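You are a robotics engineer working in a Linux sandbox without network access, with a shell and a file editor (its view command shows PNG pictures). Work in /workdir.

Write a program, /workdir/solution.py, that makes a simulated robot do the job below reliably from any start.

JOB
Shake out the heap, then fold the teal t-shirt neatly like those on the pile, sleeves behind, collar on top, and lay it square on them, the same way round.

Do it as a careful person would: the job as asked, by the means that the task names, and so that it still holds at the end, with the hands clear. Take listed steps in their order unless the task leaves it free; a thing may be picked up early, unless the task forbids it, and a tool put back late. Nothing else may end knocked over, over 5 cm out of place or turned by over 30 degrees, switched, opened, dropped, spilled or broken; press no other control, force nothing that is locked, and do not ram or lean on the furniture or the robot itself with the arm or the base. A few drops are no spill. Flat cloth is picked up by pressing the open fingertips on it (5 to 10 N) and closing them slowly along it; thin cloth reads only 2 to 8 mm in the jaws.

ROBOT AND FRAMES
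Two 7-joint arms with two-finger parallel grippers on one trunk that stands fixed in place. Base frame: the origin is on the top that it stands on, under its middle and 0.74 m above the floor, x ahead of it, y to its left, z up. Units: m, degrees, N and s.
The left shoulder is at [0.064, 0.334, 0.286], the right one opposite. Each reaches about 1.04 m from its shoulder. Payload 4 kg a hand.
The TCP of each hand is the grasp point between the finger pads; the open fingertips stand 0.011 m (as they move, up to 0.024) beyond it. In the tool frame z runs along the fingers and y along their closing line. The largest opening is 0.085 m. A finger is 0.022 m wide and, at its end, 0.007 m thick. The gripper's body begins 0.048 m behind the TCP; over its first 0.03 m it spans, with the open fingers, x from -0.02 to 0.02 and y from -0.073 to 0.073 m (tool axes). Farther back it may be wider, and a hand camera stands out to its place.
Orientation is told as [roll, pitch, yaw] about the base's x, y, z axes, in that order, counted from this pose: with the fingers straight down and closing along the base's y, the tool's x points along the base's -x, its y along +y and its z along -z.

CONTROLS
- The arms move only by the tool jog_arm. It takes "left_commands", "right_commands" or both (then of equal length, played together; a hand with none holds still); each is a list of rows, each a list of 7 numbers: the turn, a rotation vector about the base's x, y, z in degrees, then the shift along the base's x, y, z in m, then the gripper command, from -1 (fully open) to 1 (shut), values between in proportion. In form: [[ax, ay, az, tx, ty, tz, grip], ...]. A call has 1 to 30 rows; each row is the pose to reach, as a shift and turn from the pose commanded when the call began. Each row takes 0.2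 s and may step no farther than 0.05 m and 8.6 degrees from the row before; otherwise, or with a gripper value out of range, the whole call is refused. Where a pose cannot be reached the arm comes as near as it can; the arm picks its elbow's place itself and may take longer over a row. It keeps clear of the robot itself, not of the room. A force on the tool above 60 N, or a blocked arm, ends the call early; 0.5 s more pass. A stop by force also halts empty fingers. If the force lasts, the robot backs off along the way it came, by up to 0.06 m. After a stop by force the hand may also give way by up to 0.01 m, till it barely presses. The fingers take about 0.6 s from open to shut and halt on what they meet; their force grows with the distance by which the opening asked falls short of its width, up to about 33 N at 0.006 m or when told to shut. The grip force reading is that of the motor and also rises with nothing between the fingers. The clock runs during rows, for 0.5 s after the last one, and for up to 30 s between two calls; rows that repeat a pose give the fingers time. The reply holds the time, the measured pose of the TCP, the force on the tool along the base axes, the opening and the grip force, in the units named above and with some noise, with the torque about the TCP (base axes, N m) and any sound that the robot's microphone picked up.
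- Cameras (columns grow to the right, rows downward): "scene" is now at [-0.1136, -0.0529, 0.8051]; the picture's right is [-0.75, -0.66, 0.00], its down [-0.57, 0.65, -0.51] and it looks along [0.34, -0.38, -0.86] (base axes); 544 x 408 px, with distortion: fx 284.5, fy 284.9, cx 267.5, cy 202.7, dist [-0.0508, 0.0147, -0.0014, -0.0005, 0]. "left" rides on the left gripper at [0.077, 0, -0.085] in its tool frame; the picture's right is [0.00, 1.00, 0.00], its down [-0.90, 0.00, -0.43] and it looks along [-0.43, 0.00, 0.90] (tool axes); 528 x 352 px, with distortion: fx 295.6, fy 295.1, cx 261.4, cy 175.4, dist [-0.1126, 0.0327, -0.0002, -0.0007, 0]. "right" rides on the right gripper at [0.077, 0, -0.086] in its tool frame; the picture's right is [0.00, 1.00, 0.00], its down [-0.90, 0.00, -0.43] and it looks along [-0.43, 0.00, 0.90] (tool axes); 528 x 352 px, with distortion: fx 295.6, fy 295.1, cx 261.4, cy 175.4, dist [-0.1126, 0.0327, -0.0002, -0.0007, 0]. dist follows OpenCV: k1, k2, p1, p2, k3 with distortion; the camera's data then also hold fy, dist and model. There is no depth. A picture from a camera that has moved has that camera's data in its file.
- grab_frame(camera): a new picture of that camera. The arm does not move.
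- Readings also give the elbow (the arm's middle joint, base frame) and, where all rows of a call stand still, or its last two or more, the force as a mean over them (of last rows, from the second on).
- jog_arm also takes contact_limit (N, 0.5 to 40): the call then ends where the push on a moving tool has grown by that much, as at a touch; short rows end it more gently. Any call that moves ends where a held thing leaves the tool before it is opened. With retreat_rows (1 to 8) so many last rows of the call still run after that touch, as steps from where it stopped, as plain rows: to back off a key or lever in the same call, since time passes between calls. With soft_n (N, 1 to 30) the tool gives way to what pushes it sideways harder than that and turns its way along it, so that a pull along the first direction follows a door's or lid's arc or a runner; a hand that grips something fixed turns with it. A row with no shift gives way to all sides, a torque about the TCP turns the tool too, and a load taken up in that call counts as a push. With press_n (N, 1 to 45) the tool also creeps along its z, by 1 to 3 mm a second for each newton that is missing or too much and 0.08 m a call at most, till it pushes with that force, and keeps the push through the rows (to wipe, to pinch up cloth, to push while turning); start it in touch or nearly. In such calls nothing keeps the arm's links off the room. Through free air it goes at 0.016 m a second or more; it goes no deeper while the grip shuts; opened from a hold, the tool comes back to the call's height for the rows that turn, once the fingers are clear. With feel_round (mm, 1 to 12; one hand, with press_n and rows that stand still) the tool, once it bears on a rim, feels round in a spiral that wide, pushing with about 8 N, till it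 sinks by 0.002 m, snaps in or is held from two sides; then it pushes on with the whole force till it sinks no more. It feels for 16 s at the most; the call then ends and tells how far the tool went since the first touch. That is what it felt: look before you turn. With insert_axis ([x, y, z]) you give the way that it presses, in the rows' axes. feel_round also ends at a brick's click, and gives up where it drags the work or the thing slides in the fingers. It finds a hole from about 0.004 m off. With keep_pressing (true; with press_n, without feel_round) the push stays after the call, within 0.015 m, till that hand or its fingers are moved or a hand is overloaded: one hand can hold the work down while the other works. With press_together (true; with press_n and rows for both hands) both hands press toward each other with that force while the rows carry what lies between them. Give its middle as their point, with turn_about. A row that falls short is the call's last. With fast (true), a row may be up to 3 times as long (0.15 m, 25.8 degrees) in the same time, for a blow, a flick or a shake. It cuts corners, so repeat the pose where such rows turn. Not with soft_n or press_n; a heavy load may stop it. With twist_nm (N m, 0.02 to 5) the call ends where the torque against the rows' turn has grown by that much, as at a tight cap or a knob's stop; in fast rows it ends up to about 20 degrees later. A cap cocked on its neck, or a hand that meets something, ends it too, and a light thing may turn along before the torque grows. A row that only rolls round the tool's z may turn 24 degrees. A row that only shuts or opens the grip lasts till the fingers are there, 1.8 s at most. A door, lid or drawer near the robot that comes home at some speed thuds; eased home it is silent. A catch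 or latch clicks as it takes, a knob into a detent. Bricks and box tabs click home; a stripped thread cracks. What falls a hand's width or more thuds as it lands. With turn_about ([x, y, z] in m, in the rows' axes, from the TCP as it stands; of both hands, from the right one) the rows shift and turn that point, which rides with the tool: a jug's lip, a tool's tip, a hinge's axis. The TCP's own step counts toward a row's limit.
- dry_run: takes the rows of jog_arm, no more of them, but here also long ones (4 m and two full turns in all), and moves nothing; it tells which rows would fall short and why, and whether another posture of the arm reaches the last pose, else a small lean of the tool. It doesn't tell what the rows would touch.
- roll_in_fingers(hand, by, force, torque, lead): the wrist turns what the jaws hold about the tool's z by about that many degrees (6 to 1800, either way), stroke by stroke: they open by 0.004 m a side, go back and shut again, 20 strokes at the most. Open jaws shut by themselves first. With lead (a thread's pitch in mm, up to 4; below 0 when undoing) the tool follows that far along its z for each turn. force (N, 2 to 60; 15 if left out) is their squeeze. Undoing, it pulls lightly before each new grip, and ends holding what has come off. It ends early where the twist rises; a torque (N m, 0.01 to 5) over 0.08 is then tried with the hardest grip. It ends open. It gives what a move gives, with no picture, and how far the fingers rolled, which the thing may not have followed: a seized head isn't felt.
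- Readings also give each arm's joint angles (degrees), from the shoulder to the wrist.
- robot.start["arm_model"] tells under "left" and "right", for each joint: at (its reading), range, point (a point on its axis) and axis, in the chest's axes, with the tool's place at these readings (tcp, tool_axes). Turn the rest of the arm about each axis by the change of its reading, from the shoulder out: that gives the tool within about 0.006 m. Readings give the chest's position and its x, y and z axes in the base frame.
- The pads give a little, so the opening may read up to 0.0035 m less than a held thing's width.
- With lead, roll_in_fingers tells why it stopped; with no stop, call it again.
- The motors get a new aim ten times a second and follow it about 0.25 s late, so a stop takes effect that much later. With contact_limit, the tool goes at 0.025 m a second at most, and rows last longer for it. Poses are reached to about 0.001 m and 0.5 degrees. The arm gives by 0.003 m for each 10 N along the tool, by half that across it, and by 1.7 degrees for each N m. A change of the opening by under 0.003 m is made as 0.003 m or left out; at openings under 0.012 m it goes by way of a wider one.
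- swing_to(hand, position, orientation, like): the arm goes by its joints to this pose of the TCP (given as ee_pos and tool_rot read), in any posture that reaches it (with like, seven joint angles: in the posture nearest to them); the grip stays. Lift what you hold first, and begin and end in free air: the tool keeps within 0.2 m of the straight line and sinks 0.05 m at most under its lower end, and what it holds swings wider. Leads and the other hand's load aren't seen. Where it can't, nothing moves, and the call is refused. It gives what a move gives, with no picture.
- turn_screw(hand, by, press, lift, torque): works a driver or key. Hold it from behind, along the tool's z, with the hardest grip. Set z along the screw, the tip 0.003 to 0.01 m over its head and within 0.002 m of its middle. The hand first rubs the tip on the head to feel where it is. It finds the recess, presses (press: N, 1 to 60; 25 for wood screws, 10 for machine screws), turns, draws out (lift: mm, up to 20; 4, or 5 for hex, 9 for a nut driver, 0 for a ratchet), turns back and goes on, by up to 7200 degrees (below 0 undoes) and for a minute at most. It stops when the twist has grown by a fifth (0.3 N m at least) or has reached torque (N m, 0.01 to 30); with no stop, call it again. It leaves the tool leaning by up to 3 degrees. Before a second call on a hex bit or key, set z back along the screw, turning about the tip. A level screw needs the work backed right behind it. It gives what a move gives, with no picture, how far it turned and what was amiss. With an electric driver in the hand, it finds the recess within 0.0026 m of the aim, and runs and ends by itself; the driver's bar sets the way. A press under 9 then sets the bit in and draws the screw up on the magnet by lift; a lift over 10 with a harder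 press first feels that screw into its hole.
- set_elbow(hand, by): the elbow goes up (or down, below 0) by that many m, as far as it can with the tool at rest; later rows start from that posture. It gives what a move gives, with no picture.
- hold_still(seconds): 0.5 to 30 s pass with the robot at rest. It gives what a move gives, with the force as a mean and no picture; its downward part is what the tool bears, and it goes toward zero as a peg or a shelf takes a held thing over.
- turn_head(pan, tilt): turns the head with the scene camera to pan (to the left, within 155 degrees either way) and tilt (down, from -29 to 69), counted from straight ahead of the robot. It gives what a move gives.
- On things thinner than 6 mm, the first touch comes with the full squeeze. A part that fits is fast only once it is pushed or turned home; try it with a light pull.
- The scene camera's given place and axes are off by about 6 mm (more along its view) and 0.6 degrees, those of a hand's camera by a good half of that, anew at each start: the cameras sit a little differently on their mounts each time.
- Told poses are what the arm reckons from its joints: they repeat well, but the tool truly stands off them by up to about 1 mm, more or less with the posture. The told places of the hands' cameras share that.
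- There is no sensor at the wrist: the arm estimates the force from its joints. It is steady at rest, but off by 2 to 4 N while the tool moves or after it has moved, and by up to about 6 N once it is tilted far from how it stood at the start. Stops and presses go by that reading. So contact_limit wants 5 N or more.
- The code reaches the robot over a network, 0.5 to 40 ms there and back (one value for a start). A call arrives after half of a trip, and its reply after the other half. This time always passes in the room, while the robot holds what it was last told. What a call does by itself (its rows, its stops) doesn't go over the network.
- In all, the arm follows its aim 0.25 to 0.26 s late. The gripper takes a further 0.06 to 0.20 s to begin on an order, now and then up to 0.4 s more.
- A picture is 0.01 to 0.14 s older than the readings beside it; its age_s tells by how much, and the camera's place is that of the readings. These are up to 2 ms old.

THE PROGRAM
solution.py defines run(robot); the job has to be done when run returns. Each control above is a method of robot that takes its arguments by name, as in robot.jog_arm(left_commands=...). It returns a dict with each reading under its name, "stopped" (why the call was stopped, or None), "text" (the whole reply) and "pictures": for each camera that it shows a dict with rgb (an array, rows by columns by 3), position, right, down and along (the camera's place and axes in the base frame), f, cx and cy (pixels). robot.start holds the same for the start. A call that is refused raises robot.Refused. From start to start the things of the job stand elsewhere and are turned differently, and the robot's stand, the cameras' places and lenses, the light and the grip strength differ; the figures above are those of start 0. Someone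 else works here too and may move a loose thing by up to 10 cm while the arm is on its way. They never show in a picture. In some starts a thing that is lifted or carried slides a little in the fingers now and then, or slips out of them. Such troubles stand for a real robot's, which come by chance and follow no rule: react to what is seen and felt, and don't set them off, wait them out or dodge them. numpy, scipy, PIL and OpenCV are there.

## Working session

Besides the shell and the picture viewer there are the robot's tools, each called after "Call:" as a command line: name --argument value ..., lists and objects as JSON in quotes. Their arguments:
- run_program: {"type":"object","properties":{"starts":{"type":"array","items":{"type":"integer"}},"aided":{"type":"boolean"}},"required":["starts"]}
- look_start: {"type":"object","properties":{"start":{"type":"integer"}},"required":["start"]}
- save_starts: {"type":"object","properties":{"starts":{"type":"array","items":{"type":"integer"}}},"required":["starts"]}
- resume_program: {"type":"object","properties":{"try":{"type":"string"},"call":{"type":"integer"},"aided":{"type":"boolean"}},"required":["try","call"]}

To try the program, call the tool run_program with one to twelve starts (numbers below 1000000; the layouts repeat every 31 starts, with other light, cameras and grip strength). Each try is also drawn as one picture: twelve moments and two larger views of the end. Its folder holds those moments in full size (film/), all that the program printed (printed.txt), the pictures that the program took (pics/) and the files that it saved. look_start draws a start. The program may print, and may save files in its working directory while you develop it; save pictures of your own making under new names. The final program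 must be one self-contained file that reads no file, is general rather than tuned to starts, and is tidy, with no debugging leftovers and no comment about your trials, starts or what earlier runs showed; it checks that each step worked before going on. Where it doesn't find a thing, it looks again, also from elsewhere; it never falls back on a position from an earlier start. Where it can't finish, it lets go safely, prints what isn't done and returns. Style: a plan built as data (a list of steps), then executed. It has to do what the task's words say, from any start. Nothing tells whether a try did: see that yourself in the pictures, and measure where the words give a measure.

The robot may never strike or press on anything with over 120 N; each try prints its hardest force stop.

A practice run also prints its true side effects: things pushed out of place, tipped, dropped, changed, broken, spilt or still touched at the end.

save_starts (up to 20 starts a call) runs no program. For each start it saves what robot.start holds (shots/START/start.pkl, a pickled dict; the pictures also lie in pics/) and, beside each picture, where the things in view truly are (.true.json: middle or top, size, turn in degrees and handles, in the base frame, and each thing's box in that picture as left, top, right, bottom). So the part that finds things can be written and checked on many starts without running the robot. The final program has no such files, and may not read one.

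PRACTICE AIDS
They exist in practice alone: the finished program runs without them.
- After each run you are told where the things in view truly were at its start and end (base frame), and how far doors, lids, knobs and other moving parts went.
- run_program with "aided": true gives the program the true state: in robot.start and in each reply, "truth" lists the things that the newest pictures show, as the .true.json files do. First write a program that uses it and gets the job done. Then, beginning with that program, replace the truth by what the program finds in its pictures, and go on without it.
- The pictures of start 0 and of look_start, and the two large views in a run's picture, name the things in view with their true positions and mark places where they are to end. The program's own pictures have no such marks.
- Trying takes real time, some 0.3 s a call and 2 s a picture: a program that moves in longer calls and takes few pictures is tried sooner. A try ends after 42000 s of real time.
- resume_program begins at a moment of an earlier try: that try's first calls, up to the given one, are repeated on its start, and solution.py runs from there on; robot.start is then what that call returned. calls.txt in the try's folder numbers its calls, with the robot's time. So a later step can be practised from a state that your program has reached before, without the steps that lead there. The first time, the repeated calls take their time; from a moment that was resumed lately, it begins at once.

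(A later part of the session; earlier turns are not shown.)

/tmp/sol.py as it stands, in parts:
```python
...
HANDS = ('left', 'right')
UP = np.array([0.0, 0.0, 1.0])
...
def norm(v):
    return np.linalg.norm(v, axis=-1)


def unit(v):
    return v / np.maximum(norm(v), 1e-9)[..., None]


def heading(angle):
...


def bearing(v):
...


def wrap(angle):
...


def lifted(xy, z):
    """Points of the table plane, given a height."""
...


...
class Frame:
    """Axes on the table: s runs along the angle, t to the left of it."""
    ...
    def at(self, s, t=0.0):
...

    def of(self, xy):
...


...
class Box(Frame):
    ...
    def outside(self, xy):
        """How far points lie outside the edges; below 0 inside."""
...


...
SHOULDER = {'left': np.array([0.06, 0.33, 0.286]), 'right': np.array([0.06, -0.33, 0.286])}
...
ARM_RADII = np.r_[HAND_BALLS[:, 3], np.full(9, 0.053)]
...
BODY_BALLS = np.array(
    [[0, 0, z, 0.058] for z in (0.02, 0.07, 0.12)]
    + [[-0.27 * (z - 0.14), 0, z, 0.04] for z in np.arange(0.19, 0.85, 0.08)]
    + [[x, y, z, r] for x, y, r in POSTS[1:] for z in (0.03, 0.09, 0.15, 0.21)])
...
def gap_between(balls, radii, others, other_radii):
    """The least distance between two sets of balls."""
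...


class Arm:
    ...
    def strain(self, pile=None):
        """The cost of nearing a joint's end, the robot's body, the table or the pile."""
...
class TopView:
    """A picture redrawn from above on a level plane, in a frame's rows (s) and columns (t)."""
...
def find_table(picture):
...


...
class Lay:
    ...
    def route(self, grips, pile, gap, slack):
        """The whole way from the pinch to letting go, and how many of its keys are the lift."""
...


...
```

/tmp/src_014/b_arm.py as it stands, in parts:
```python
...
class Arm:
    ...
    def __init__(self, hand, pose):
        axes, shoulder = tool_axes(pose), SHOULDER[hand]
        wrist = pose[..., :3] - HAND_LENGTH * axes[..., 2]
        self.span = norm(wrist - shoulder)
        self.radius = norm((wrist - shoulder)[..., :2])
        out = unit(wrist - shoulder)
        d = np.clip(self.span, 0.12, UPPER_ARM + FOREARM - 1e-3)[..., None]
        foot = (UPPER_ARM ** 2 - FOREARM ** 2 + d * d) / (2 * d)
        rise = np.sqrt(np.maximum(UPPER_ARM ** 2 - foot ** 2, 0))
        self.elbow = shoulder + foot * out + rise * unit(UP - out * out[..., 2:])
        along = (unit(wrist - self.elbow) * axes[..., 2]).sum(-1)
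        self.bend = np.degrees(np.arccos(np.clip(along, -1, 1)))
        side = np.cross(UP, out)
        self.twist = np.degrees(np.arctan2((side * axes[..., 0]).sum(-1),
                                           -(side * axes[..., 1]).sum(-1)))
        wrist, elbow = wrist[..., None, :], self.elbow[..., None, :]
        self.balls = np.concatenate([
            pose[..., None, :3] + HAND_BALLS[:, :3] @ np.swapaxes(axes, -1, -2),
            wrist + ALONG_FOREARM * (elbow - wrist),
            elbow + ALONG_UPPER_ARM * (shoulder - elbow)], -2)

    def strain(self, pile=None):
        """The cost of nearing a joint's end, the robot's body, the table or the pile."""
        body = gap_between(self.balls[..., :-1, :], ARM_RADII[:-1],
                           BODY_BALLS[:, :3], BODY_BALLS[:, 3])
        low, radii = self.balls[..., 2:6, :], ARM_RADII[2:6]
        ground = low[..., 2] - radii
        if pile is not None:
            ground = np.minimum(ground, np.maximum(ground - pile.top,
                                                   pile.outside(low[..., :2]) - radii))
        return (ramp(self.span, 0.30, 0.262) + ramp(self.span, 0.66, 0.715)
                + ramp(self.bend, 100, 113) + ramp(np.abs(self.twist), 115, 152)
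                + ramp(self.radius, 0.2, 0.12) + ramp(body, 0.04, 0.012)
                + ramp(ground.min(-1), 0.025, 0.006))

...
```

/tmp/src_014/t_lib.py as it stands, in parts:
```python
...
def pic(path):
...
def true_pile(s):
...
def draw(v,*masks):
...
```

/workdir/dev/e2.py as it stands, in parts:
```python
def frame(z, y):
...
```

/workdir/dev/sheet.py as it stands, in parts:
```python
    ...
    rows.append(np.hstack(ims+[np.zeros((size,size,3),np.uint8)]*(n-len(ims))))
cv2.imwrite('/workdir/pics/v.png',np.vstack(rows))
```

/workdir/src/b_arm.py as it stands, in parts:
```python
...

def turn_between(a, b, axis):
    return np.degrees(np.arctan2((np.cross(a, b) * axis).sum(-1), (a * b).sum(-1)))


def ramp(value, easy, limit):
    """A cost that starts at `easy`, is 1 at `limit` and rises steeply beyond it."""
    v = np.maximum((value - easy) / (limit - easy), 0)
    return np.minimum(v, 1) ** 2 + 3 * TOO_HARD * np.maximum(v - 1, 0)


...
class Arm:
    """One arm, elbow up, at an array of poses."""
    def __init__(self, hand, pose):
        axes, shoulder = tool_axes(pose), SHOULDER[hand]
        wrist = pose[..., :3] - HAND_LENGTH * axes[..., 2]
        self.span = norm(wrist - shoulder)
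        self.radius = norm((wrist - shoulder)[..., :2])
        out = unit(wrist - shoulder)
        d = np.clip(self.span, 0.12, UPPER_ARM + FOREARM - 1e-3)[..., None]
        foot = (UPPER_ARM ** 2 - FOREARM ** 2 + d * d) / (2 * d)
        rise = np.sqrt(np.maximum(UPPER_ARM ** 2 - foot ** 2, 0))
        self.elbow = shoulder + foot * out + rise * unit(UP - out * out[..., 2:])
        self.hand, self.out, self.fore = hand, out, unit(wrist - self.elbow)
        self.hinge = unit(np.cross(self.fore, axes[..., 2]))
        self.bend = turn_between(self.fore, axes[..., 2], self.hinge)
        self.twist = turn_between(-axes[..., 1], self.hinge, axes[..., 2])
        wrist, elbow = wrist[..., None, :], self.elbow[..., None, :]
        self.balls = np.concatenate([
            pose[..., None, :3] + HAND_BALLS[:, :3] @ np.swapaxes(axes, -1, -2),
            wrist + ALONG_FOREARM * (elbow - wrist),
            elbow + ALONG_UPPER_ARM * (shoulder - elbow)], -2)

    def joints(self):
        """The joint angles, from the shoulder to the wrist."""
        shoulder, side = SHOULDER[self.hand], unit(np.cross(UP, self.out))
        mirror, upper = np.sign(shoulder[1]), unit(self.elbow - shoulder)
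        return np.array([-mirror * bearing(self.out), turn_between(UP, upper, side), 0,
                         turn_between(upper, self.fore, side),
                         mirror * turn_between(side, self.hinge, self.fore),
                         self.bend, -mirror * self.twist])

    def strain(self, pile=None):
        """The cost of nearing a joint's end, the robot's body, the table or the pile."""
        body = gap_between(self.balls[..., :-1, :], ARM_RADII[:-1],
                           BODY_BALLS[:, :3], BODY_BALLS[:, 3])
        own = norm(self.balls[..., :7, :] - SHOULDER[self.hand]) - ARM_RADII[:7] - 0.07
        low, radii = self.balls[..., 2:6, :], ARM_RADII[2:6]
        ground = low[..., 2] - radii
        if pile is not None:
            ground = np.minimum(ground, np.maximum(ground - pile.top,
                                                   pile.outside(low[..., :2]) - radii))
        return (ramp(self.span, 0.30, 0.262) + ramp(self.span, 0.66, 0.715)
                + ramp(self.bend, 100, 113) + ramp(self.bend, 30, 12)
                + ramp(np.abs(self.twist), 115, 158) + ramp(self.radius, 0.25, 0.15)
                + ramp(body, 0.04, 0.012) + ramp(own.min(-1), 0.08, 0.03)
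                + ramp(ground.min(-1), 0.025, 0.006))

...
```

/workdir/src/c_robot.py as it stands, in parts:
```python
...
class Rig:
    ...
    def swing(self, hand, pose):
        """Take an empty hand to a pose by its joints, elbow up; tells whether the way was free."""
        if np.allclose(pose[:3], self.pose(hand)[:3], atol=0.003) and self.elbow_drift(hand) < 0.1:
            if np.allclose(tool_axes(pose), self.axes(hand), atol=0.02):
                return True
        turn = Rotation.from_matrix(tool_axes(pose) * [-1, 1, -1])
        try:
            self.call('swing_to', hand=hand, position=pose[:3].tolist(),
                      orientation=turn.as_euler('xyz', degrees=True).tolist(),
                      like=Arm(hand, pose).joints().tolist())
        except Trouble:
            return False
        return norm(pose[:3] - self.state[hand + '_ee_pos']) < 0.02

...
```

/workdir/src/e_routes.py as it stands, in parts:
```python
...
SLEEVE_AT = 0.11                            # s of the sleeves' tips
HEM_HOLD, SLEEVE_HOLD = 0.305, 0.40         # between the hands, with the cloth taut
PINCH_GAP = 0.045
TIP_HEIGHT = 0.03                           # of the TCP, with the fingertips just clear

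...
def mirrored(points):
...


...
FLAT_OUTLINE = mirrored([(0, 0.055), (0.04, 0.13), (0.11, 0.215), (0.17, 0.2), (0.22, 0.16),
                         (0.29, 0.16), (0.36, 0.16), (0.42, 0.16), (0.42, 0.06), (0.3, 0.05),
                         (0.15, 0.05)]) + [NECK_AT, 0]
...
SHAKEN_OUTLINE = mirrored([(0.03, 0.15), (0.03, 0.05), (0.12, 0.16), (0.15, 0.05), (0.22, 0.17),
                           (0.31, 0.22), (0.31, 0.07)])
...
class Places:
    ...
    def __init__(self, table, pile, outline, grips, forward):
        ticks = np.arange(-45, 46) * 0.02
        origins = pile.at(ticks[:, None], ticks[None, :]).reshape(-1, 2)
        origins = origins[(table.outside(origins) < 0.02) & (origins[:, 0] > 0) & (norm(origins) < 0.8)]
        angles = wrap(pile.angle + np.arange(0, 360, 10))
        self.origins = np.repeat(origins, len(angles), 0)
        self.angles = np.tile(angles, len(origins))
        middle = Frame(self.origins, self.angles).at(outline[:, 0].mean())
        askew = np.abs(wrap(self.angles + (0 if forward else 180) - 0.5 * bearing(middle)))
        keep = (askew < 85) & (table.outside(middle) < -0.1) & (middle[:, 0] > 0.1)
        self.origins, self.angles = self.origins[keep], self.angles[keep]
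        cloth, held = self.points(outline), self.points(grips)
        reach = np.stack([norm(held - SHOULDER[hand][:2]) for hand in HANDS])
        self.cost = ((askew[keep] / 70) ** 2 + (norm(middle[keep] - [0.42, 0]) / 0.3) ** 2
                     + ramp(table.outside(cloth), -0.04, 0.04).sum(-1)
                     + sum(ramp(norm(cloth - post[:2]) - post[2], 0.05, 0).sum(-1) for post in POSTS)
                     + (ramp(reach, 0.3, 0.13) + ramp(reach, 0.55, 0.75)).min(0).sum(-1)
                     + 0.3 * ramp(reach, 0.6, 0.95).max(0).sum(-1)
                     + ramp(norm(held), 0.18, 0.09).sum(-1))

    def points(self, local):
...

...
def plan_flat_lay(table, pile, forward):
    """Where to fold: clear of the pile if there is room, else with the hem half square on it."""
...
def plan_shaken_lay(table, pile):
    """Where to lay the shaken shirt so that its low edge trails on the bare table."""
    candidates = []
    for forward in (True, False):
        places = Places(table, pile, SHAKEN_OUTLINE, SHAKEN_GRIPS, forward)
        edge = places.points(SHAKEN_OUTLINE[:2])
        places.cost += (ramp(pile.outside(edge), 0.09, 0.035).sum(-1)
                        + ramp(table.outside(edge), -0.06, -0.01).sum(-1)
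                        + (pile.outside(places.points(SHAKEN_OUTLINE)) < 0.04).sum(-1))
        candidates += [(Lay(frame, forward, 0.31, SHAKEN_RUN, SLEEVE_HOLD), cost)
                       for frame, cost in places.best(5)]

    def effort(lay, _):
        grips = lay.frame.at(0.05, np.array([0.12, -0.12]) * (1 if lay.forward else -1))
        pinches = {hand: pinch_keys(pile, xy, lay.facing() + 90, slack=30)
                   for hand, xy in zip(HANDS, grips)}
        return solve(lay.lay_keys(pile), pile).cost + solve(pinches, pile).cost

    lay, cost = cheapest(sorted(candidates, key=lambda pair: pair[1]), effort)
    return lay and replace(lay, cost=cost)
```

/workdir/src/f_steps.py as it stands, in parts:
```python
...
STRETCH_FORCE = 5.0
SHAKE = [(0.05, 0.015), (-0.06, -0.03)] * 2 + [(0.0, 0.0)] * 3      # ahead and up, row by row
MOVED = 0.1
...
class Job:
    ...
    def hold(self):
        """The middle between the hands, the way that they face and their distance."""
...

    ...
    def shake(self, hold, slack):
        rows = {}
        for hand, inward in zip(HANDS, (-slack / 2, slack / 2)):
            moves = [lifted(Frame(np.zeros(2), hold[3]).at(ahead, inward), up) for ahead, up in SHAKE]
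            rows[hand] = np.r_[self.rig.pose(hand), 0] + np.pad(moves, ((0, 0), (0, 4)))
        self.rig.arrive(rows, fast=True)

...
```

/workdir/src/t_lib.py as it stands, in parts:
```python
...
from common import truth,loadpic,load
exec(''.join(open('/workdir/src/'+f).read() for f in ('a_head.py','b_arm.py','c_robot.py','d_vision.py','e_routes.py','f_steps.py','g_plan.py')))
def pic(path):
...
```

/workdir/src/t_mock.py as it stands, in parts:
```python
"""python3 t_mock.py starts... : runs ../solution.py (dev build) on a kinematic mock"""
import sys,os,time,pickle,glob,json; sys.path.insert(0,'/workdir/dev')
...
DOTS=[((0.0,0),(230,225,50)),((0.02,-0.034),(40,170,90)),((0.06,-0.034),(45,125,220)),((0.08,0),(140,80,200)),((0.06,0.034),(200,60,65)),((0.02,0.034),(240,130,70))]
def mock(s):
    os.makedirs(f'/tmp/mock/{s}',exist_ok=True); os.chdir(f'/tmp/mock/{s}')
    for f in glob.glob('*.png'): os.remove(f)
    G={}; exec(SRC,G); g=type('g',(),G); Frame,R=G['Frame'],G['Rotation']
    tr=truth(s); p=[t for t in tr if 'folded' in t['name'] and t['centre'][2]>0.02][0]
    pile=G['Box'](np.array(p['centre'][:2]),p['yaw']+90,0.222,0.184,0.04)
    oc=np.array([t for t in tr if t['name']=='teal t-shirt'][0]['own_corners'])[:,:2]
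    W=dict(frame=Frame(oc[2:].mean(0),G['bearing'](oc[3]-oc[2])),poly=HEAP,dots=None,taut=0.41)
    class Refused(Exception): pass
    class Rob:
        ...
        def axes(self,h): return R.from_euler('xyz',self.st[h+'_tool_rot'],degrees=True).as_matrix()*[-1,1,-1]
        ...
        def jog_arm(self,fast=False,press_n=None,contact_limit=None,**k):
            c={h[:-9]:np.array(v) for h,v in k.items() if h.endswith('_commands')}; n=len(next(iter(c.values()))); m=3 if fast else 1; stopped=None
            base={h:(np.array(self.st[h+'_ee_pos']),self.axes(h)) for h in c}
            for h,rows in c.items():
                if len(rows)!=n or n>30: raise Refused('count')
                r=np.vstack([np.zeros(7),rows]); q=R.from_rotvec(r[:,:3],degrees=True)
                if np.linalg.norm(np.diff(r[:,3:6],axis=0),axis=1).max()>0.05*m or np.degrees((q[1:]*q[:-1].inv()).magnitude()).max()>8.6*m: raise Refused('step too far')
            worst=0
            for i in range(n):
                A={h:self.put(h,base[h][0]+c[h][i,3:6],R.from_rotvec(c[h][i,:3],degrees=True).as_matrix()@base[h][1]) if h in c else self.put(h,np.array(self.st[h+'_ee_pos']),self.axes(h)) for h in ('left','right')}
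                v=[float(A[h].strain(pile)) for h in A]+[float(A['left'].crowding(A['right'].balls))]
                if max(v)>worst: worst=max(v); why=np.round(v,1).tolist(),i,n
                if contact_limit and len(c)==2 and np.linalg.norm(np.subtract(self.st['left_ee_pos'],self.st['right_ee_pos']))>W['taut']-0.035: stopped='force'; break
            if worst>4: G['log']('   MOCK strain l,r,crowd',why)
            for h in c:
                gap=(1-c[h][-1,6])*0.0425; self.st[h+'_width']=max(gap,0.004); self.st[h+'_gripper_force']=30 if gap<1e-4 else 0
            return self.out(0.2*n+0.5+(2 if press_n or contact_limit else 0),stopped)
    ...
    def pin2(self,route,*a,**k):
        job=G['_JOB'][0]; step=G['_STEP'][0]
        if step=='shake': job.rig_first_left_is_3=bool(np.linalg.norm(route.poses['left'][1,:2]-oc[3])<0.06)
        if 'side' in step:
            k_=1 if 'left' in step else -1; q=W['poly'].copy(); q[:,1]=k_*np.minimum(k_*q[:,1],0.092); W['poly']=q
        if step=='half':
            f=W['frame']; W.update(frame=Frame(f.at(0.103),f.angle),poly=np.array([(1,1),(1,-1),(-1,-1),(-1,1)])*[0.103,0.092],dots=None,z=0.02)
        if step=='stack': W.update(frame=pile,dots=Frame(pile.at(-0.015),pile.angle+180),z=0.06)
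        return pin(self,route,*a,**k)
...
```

```bash
cd /workdir/src; cat > /tmp/brk.py <<'P'
def terms(G,a,pile):
    g=type('g',(),G)
    body=g.gap_between(a.balls[...,:-1,:],g.ARM_RADII[:-1],g.BODY_BALLS[:,:3],g.BODY_BALLS[:,3])
    own=(g.norm(a.balls[...,:7,:]-g.SHOULDER[a.hand])-g.ARM_RADII[:7]-0.07).min(-1)
    low=(a.balls[...,2:6,2]-g.ARM_RADII[2:6]).min(-1)
    return 'span %.2f bend %.0f twist %.0f rad %.2f body %.3f own %.3f low %.3f'%(a.span,a.bend,a.twist,a.radius,body,own,low)
P
python3 - <<'P'
s=open('t_mock.py').read()
s=s.replace("if max(v)>worst: worst=max(v); why=np.round(v,1).tolist(),i,n","if max(v)>worst: worst=max(v); why=np.round(v,1).tolist(),i,n,G['_STEP'][0],terms(G,A['left' if v[0]>v[1] else 'right'],pile)")
s=s.replace("def mock(s):",open('/tmp/brk.py').read()+"def mock(s):")
s=s.replace("        if step=='shake': job.rig_first","""        if os.environ.get('KEYS')==step:
            for h,ps in route.poses.items():
                for q in ps: a_=G['Arm'](h,q); G['log']('   MOCK key',h[0],np.round(q[:3],2).tolist(),np.round(q[3:]).tolist(),round(float(a_.strain(pile)),1),terms(G,a_,pile))
        if step=='shake': job.rig_first""")
s=s.replace("l[:150]","l[15:190]")
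open('t_mock.py','w').write(s)
P
export OMP_NUM_THREADS=1 OPENBLAS_NUM_THREADS=1; KEYS=half python3 t_mock.py 8 4 19 | cut -c1-190;  python3 t_mock.py 0 3 16 26 29 | cut -c1-190
```

```text
8 t 241.2 routes 1.3 6.5 0.7 1.1 12.3 0.4 
      MOCK strain l,r,crowd ([0.0, 21.2, 0.0], 0, 7, 'spread', 'span 0.73 bend 106 twist -98 rad 0.54 body 0.047 own 0.556 low 0.504') 
      MOCK key r [0.23, -0.03, 0.17] [299.0, 9.0, -16.0] 0.0 span 0.35 bend 40 twist -86 rad 0.30 body 0.058 own 0.203 low 0.199 
      MOCK key r [0.23, -0.03, 0.03] [299.0, 15.0, -26.0] 0.0 span 0.29 bend 30 twist -10 rad 0.29 body 0.050 own 0.207 low 0.041 
      MOCK key r [0.25, -0.02, 0.08] [299.0, 18.0, -30.0] 0.0 span 0.33 bend 39 twist -30 rad 0.33 body 0.052 own 0.223 low 0.081 
      MOCK key r [0.32, 0.02, 0.13] [299.0, 22.0, -28.0] 0.0 span 0.44 bend 53 twist -57 rad 0.42 body 0.052 own 0.302 low 0.129 
      MOCK key r [0.39, 0.06, 0.15] [299.0, 27.0, -25.0] 0.0 span 0.55 bend 68 twist -71 rad 0.53 body 0.048 own 0.388 low 0.145 
      MOCK key r [0.47, 0.1, 0.11] [299.0, 14.0, -27.0] 0.0 span 0.57 bend 57 twist -71 rad 0.57 body 0.045 own 0.458 low 0.122 
      MOCK key r [0.52, 0.13, 0.05] [299.0, 17.0, -25.0] 0.0 span 0.65 bend 65 twist -76 rad 0.64 body 0.036 own 0.533 low 0.062 
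      MOCK key r [0.52, 0.13, 0.05] [299.0, 17.0, -25.0] 0.0 span 0.65 bend 65 twist -76 rad 0.64 body 0.036 own 0.533 low 0.062 
      MOCK key r [0.54, 0.14, 0.05] [299.0, 17.0, -25.0] 0.1 span 0.67 bend 69 twist -78 rad 0.66 body 0.034 own 0.553 low 0.062 
      MOCK key r [0.54, 0.14, 0.19] [299.0, 17.0, -25.0] 0.2 span 0.69 bend 83 twist -88 rad 0.66 body 0.040 own 0.541 low 0.202 
      MOCK key l [0.16, 0.09, 0.17] [299.0, -3.0, 5.0] 0.1 span 0.30 bend 37 twist 8 rad 0.23 body 0.059 own 0.130 low 0.202 
      MOCK key l [0.16, 0.09, 0.03] [299.0, 3.0, -5.0] 0.4 span 0.29 bend 19 twist 4 rad 0.29 body 0.053 own 0.171 low 0.062 
      MOCK key l [0.18, 0.11, 0.08] [299.0, 11.0, 6.0] 0.3 span 0.28 bend 26 twist -41 rad 0.26 body 0.056 own 0.144 low 0.104 
      MOCK key l [0.25, 0.14, 0.13] [299.0, 8.0, 13.0] 0.0 span 0.30 bend 36 twist -57 rad 0.26 body 0.058 own 0.143 low 0.151 
      MOCK key l [0.32, 0.18, 0.15] [299.0, 13.0, 16.0] 0.0 span 0.37 bend 51 twist -67 rad 0.34 body 0.057 own 0.197 low 0.163 
      MOCK key l [0.4, 0.23, 0.11] [299.0, 9.0, 18.0] 0.0 span 0.41 bend 48 twist -78 rad 0.39 body 0.054 own 0.257 low 0.130 
      MOCK key l [0.46, 0.26, 0.05] [299.0, 12.0, 19.0] 0.0 span 0.46 bend 51 twist -82 rad 0.46 body 0.048 own 0.323 low 0.067 
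      MOCK key l [0.46, 0.26, 0.05] [299.0, 12.0, 19.0] 0.0 span 0.46 bend 51 twist -82 rad 0.46 body 0.048 own 0.323 low 0.067 
      MOCK key l [0.47, 0.27, 0.05] [299.0, 12.0, 19.0] 0.0 span 0.48 bend 53 twist -82 rad 0.48 body 0.048 own 0.339 low 0.067 
      MOCK key l [0.47, 0.27, 0.19] [299.0, 12.0, 19.0] 0.0 span 0.52 bend 72 twist -74 rad 0.48 body 0.053 own 0.306 low 0.207
4 t 246.4 routes 7.6 6.3 0.6 0.6 10.7 0.0 
      MOCK strain l,r,crowd ([0.0, 7.5, 0.0], 9, 26, 'shake', 'span 0.35 bend 83 twist -13 rad 0.22 body 0.059 own 0.025 low 0.292') 
      MOCK key l [0.55, -0.16, 0.19] [412.0, 18.0, 24.0] 1.4 span 0.72 bend 92 twist 84 rad 0.69 body 0.034 own 0.563 low 0.201 
      MOCK key l [0.55, -0.16, 0.07] [412.0, 4.0, 5.0] 0.6 span 0.70 bend 76 twist 93 rad 0.69 body 0.033 own 0.578 low 0.102 
      MOCK key l [0.53, -0.14, 0.11] [412.0, -1.0, 1.0] 0.0 span 0.67 bend 72 twist 97 rad 0.66 body 0.039 own 0.545 low 0.141 
      MOCK key l [0.47, -0.09, 0.15] [412.0, -5.0, 4.0] 0.0 span 0.58 bend 56 twist 99 rad 0.56 body 0.049 own 0.455 low 0.176 
      MOCK key l [0.4, -0.04, 0.16] [412.0, -9.0, 7.0] 0.0 span 0.47 bend 40 twist 103 rad 0.44 body 0.054 own 0.352 low 0.181 
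      MOCK key l [0.32, 0.02, 0.12] [412.0, -4.0, 3.0] 0.0 span 0.40 bend 34 twist 105 rad 0.38 body 0.055 own 0.271 low 0.144 
      MOCK key l [0.27, 0.06, 0.05] [412.0, 2.0, -1.0] 0.0 span 0.36 bend 27 twist 103 rad 0.35 body 0.053 own 0.235 low 0.083 
      MOCK key l [0.27, 0.06, 0.05] [412.0, 2.0, -1.0] 0.0 span 0.36 bend 27 twist 103 rad 0.35 body 0.053 own 0.235 low 0.083 
      MOCK key l [0.25, 0.07, 0.05] [412.0, 2.0, -1.0] 0.1 span 0.34 bend 25 twist 104 rad 0.33 body 0.054 own 0.216 low 0.083 
      MOCK key l [0.25, 0.07, 0.19] [412.0, -7.0, 6.0] 0.0 span 0.35 bend 40 twist 111 rad 0.28 body 0.059 own 0.186 low 0.218 
      MOCK key r [0.47, -0.27, 0.19] [232.0, -4.0, -5.0] 0.1 span 0.44 bend 50 twist -129 rad 0.39 body 0.057 own 0.248 low 0.222 
      MOCK key r [0.47, -0.27, 0.07] [232.0, -7.0, -9.0] 0.1 span 0.38 bend 23 twist -107 rad 0.37 body 0.053 own 0.270 low 0.101 
      MOCK key r [0.44, -0.25, 0.11] [232.0, -23.0, -27.0] 0.1 span 0.29 bend 30 twist -27 rad 0.27 body 0.055 own 0.203 low 0.110 
      MOCK key r [0.38, -0.21, 0.15] [232.0, -22.0, 17.0] 0.6 span 0.33 bend 39 twist 147 rad 0.30 body 0.057 own 0.154 low 0.156 
      MOCK key r [0.31, -0.15, 0.16] [232.0, -26.0, 20.0] 0.1 span 0.33 bend 51 twist 131 rad 0.31 body 0.057 own 0.119 low 0.160 
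      MOCK key r [0.23, -0.09, 0.12] [232.0, -22.0, 17.0] 0.1 span 0.35 bend 48 twist 126 rad 0.33 body 0.055 own 0.134 low 0.125 
      MOCK key r [0.18, -0.05, 0.05] [232.0, -16.0, 12.0] 0.0 span 0.35 bend 36 twist 122 rad 0.35 body 0.052 own 0.177 low 0.068 
      MOCK key r [0.18, -0.05, 0.05] [232.0, -16.0, 12.0] 0.0 span 0.35 bend 36 twist 122 rad 0.35 body 0.052 own 0.177 low 0.068 
      MOCK key r [0.17, -0.04, 0.05] [232.0, -16.0, 12.0] 0.1 span 0.36 bend 37 twist 121 rad 0.36 body 0.034 own 0.185 low 0.068 
      MOCK key r [0.17, -0.04, 0.19] [232.0, -23.0, 4.0] 0.0 span 0.37 bend 54 twist 121 rad 0.31 body 0.044 own 0.133 low 0.207 
      MOCK strain l,r,crowd ([0.0, 49.7, 0.0], 9, 17, 'half', 'span 0.28 bend 5 twist -175 rad 0.25 body 0.058 own 0.182 low 0.147')
19 t 254.3 routes 5.0 1.2 0.7 0.3 6.1 2.3 
      MOCK key l [0.54, -0.12, 0.17] [411.0, 0.0, 0.0] 0.2 span 0.68 bend 81 twist 94 rad 0.66 body 0.041 own 0.527 low 0.202 
      MOCK key l [0.54, -0.12, 0.03] [411.0, 0.0, 0.0] 0.0 span 0.66 bend 64 twist 94 rad 0.66 body 0.036 own 0.544 low 0.062 
      MOCK key l [0.52, -0.1, 0.08] [411.0, -1.0, 1.0] 0.0 span 0.63 bend 61 twist 95 rad 0.62 body 0.042 own 0.508 low 0.112 
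      MOCK key l [0.46, -0.06, 0.13] [411.0, -5.0, 4.0] 0.0 span 0.54 bend 50 twist 96 rad 0.52 body 0.050 own 0.419 low 0.158 
      MOCK key l [0.39, -0.0, 0.15] [411.0, -9.0, 7.0] 0.0 span 0.44 bend 36 twist 99 rad 0.41 body 0.055 own 0.321 low 0.170 
      MOCK key l [0.32, 0.06, 0.11] [411.0, -4.0, 3.0] 0.0 span 0.37 bend 31 twist 100 rad 0.35 body 0.056 own 0.245 low 0.140 
      MOCK key l [0.27, 0.09, 0.05] [411.0, 2.0, -1.0] 0.1 span 0.34 bend 24 twist 98 rad 0.33 body 0.054 own 0.212 low 0.083 
      MOCK key l [0.27, 0.09, 0.05] [411.0, 2.0, -1.0] 0.1 span 0.34 bend 24 twist 98 rad 0.33 body 0.054 own 0.212 low 0.083 
      MOCK key l [0.26, 0.11, 0.05] [411.0, 2.0, -1.0] 0.2 span 0.32 bend 22 twist 99 rad 0.31 body 0.054 own 0.192 low 0.083 
      MOCK key l [0.26, 0.11, 0.19] [411.0, -7.0, 6.0] 0.0 span 0.33 bend 39 twist 104 rad 0.25 body 0.059 own 0.161 low 0.218 
      MOCK key r [0.45, -0.23, 0.17] [231.0, -4.0, -5.0] 0.3 span 0.42 bend 45 twist -137 rad 0.38 body 0.057 own 0.232 low 0.202 
      MOCK key r [0.45, -0.23, 0.03] [231.0, -4.0, -5.0] 0.5 span 0.38 bend 20 twist -130 rad 0.38 body 0.051 own 0.271 low 0.062 
      MOCK key r [0.43, -0.21, 0.08] [231.0, -0.0, -10.0] 0.0 span 0.39 bend 32 twist -123 rad 0.37 body 0.054 own 0.239 low 0.108 
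      MOCK key r [0.37, -0.16, 0.13] [231.0, -10.0, -31.0] 0.3 span 0.28 bend 32 twist -63 rad 0.26 body 0.057 own 0.175 low 0.138 
      MOCK key r [0.3, -0.11, 0.15] [231.0, -30.0, 5.0] 0.1 span 0.29 bend 36 twist 110 rad 0.26 body 0.058 own 0.131 low 0.154 
      MOCK key r [0.23, -0.05, 0.11] [231.0, -20.0, 2.0] 0.0 span 0.32 bend 31 twist 119 rad 0.29 body 0.057 own 0.152 low 0.130 
      MOCK key r [0.18, -0.01, 0.05] [231.0, -14.0, 2.0] 0.1 span 0.33 bend 24 twist 115 rad 0.33 body 0.044 own 0.198 low 0.075 
      MOCK key r [0.18, -0.01, 0.05] [231.0, -14.0, 2.0] 0.1 span 0.33 bend 24 twist 115 rad 0.33 body 0.044 own 0.198 low 0.075 
      MOCK key r [0.17, -0.0, 0.05] [231.0, -14.0, 2.0] 0.3 span 0.35 bend 26 twist 115 rad 0.34 body 0.025 own 0.206 low 0.075 
      MOCK key r [0.17, -0.0, 0.19] [231.0, -22.0, 4.0] 0.0 span 0.40 bend 55 twist 122 rad 0.35 body 0.047 own 0.170 low 0.207 
      MOCK strain l,r,crowd ([0.0, 48.9, 0.0], 10, 30, 'half', 'span 0.25 bend 3 twist -109 rad 0.21 body 0.059 own 0.145 low 0.160') 
      MOCK strain l,r,crowd ([0.0, 16.2, 0.0], 26, 29, 'stack', 'span 0.38 bend 95 twist -4 rad 0.21 body 0.058 own 0.017 low 0.346')
Giving up, as the cloth lies where the hands cannot get at it. Not done: lay the shirt out face down; see that it lies flat; fold one side and its sleeve onto the back; fold the other side o
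0 t 243.1 routes 14.7 6.6 1.2 0.8 16.5 2.1 
      MOCK strain l,r,crowd ([21.3, 0.0, 0.0], 0, 7, 'spread', 'span 0.73 bend 106 twist 98 rad 0.54 body 0.047 own 0.556 low 0.504')
3 t 241.4 routes 21.6 3.5 2.0 3.0 11.7 0.0 
      MOCK strain l,r,crowd ([22.0, 0.0, 0.0], 1, 4, 'shake', 'span 0.45 bend 78 twist 111 rad 0.24 body 0.002 own 0.164 low 0.384') 
      MOCK strain l,r,crowd ([91.7, 0.0, 0.0], 1, 7, 'shake', 'span 0.45 bend 69 twist 110 rad 0.29 body -0.030 own 0.212 low 0.353') 
      MOCK strain l,r,crowd ([66.0, 0.0, 0.0], 13, 26, 'shake', 'span 0.39 bend 47 twist 147 rad 0.36 body -0.018 own 0.214 low 0.153')
16 t 180.3 routes 22.9 216.3 30.8 216.3 30.8 216.3 
      MOCK strain l,r,crowd ([4.4, 11.6, 0.0], 13, 25, 'shake', 'span 0.26 bend 45 twist -60 rad 0.23 body 0.025 own 0.066 low 0.128') 
     OUBLE the cloth lies where the hands cannot get at it -> None l w0.0300 g0 z0.270 F[0.0, 0.0, 0.0] r w0.0850 g0 z0.455 F[0.0, 0.0, 0.0] 
      MOCK strain l,r,crowd ([13.1, 0.0, 0.0], 10, 20, 'shake', 'span 0.28 bend 70 twist -29 rad 0.20 body 0.046 own 0.020 low 0.227') 
      MOCK strain l,r,crowd ([7.0, 1.1, 0.0], 1, 7, 'shake', 'span 0.37 bend 93 twist -49 rad 0.17 body 0.057 own 0.026 low 0.344') 
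      MOCK strain l,r,crowd ([11.2, 1.1, 0.0], 13, 26, 'shake', 'span 0.27 bend 56 twist 37 rad 0.26 body 0.008 own 0.047 low 0.137') 
     OUBLE the cloth lies where the hands cannot get at it -> None l w0.0300 g0 z0.270 F[0.0, 0.0, 0.0] r w0.0850 g0 z0.455 F[0.0, 0.0, 0.0] 
      MOCK strain l,r,crowd ([13.1, 0.0, 0.0], 10, 20, 'shake', 'span 0.28 bend 70 twist -29 rad 0.20 body 0.046 own 0.020 low 0.227') 
      MOCK strain l,r,crowd ([7.0, 1.1, 0.0], 1, 7, 'shake', 'span 0.37 bend 93 twist -49 rad 0.17 body 0.057 own 0.026 low 0.344') 
      MOCK strain l,r,crowd ([11.2, 1.1, 0.0], 13, 26, 'shake', 'span 0.27 bend 56 twist 37 rad 0.26 body 0.008 own 0.047 low 0.137') 
     OUBLE the cloth lies where the hands cannot get at it -> None l w0.0300 g0 z0.270 F[0.0, 0.0, 0.0] r w0.0850 g0 z0.455 F[0.0, 0.0, 0.0]
26 t 254.3 routes 8.3 23.5 0.9 0.7 10.3 0.0 
      MOCK strain l,r,crowd ([1.0, 9.6, 0.0], 2, 4, 'shake', 'span 0.42 bend 42 twist -20 rad 0.41 body 0.008 own 0.276 low 0.096') 
      MOCK strain l,r,crowd ([0.8, 11.0, 0.0], 0, 12, 'shake', 'span 0.41 bend 41 twist -21 rad 0.40 body 0.007 own 0.273 low 0.101') 
      MOCK strain l,r,crowd ([1.4, 0.9, 4.4], 0, 1, 'spread', 'span 0.71 bend 99 twist 142 rad 0.69 body 0.035 own 0.494 low 0.201') 
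      MOCK strain l,r,crowd ([1.4, 0.9, 4.4], 0, 1, 'spread', 'span 0.71 bend 99 twist 142 rad 0.69 body 0.035 own 0.494 low 0.201') 
      MOCK strain l,r,crowd ([0.8, 0.9, 6.4], 0, 4, 'spread', 'span 0.49 bend 40 twist -155 rad 0.46 body 0.053 own 0.328 low 0.166') 
      MOCK strain l,r,crowd ([0.0, 19.5, 0.1], 15, 19, 'spread', 'span 0.34 bend 8 twist 161 rad 0.27 body 0.059 own 0.253 low 0.251')
29 t 248.0 routes 10.3 1.6 0.6 0.8 7.2 3.5 
      MOCK strain l,r,crowd ([0.0, 0.1, 5.3], 4, 17, 'shake', 'span 0.47 bend 55 twist 126 rad 0.43 body 0.056 own 0.273 low 0.214') 
      MOCK strain l,r,crowd ([0.1, 34.8, 0.0], 2, 29, 'half', 'span 0.28 bend 2 twist 118 rad 0.28 body 0.054 own 0.199 low 0.076') 
      MOCK strain l,r,crowd ([0.0, 12.7, 0.0], 24, 29, 'stack', 'span 0.37 bend 92 twist -15 rad 0.18 body 0.057 own 0.021 low 0.338')
```

```bash
cd /workdir/src; python3 - <<'P'
s=open('b_arm.py').read()
a=s.index("        self.hand, self.out, self.fore"); b=s.index("        wrist, elbow = wrist[..., None, :]")
s=s[:a]+'''        along = (unit(wrist - self.elbow) * axes[..., 2]).sum(-1)
        self.bend = np.degrees(np.arccos(np.clip(along, -1, 1)))
        side = np.cross(UP, out)
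        self.twist = np.degrees(np.arctan2((side * axes[..., 0]).sum(-1),
                                           -(side * axes[..., 1]).sum(-1)))
        self.shoulder, self.wrist, self.fingers = shoulder, wrist, axes[..., 2]
'''+s[b:]
a=s.index("    def joints(self):"); b=s.index("    def strain(")
s=s[:a]+'''    def joints(self):
        """The joint angles, from the shoulder to the wrist, but for a lean to the side."""
        mirror, way = np.sign(self.shoulder[1]), bearing(self.wrist - self.shoulder)
        links = np.array([self.elbow - self.shoulder, self.wrist - self.elbow, self.fingers])
        tilts = np.degrees(np.arctan2(links[:, :2] @ heading(way), links[:, 2]))
        shoulder, elbow, wrist = wrap(np.diff(tilts, prepend=0))
        return [-mirror * way, shoulder, 0, elbow, 0, wrist, -mirror * self.twist]

'''+s[b:]
a=s.index("def turn_between"); b=s.index("def ramp(")
s=s[:a]+s[b:]
s=s.replace(" + ramp(self.bend, 30, 12)","").replace("SHOULDER[self.hand])","self.shoulder)").replace("115, 158)","115, 152)")
open('b_arm.py','w').write(s)
s=open('c_robot.py').read()
s=s.replace("like=Arm(hand, pose).joints().tolist())","like=np.array(Arm(hand, pose).joints()).tolist())")
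open('c_robot.py','w').write(s)
s=open('f_steps.py').read()
s=s.replace("SHAKE = [(0.05, 0.015), (-0.06, -0.03)] * 2 + [(0.0, 0.0)] * 3      # ahead and up, row by row","SHAKE = [(0.1, -0.03), (-0.01, 0.005)] * 2 + [(0.0, 0.0)] * 3       # out and up, row by row")
s=s.replace('''        rows = {}
        for hand, inward in zip(HANDS, (-slack / 2, slack / 2)):
            moves = [lifted(Frame(np.zeros(2), hold[3]).at(ahead, inward), up) for ahead, up in SHAKE]
''','''        rows, frame = {}, Frame(np.zeros(2), hold[3])
        way = np.sign(frame.of(EASIEST - hold[:2])[0]) or 1.0
        for hand, inward in zip(HANDS, (-slack / 2, slack / 2)):
            moves = [lifted(frame.at(way * out, inward), up) for out, up in SHAKE]
''')
open('f_steps.py','w').write(s)
s=open('e_routes.py').read()
s=s.replace("HEM_HOLD, SLEEVE_HOLD = 0.305, 0.40         #","HEM_HOLD, SLEEVE_HOLD = 0.305, 0.43         #")
s=s.replace("PINCH_GAP = 0.045\n","EASIEST = np.array([0.42, 0.0])             # the middle of what both hands reach\nPINCH_GAP = 0.045\n")
s=s.replace("norm(middle[keep] - [0.42, 0])","norm(middle[keep] - EASIEST)")
s=s.replace("edge = places.points(SHAKEN_OUTLINE[:2])","edge = places.points(SHAKEN_OUTLINE[:2])")
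s=s.replace("+ (pile.outside(places.points(SHAKEN_OUTLINE)) < 0.04).sum(-1))","+ 0.6 * (pile.outside(places.points(SHAKEN_OUTLINE)) < 0.04).sum(-1))")
open('e_routes.py','w').write(s)
s=open('t_mock.py').read()
s=s.replace("g.SHOULDER[a.hand]","a.shoulder")
open('t_mock.py','w').write(s)
P
cat > /tmp/pl.py <<'P'
exec(open('/workdir/src/t_lib.py').read())
import sys
from multiprocessing import Pool
def one(s):
    p=pic(f'/workdir/shots/{s}/pics/000_scene.png')
    v=TopView(p,Frame(np.array([0.3,0.0]),0.0),0.0,half=0.56,cell=0.0035)
    im=draw(v)
    def px(xy): return tuple(int(round((v.ticks[-1]-c)/v.cell)) for c in v.frame.of(np.array(xy))[::-1])
    T=find_table(p); P=replace(true_pile(s),length=0.222,width=0.186)
    def poly(f,pts,col):
        r=pts[0::2]; l=pts[1::2]; cv2.polylines(im,[np.array([px(f.at(*q)) for q in list(r)+list(l[::-1])])],True,col,1)
    a=plan_shaken_lay(T,P); b=plan_flat_lay(T,P,True); c=plan_flat_lay(T,P,False)
    poly(a.frame,mirrored([(0.03,0.155),(0.22,0.17),(0.31,0.22)]),(0,0,255))
    poly(b.frame,FLAT_OUTLINE[:16],(255,0,0))
    if c and c.cost<40: poly(c.frame,FLAT_OUTLINE[:16],(0,255,255))
    cv2.putText(im,'%d %s%.0f f%.0f b%.0f'%(s,'F' if a.forward else 'B',a.cost,b.cost,c.cost if c else -1),(5,20),0,0.6,(0,0,255),2); return im
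L=[int(a) for a in sys.argv[1:]]
cv2.setNumThreads(1)
ims=Pool(2).map(one,L); ims+=[0*ims[0]]*(-len(ims)%5)
cv2.imwrite('/workdir/pics/v.png',np.vstack([np.hstack(ims[i:i+5]) for i in range(0,len(ims),5)]))
P
export OMP_NUM_THREADS=1 OPENBLAS_NUM_THREADS=1; python3 /tmp/pl.py 1 2 3 4 6 11 16 18 21 26 0 19 29 14 5 27 13 17 8 12
```

```text
(no output)
```

```bash
cd /workdir && ls && wc -l src/*
```

```text
dev
pics
runs
shots
solution.py
src
start0
   80 src/a_head.py
  189 src/b_arm.py
   12 src/build.sh
  224 src/c_robot.py
  217 src/d_vision.py
  291 src/e_routes.py
  315 src/f_steps.py
   43 src/g_plan.py
   14 src/t_lib.py
  109 src/t_mock.py
   32 src/t_plan.py
    0 src/v0.py
   38 src/v1.py
    9 src/v2.py
   82 src/z_dev.py
 1655 total
```

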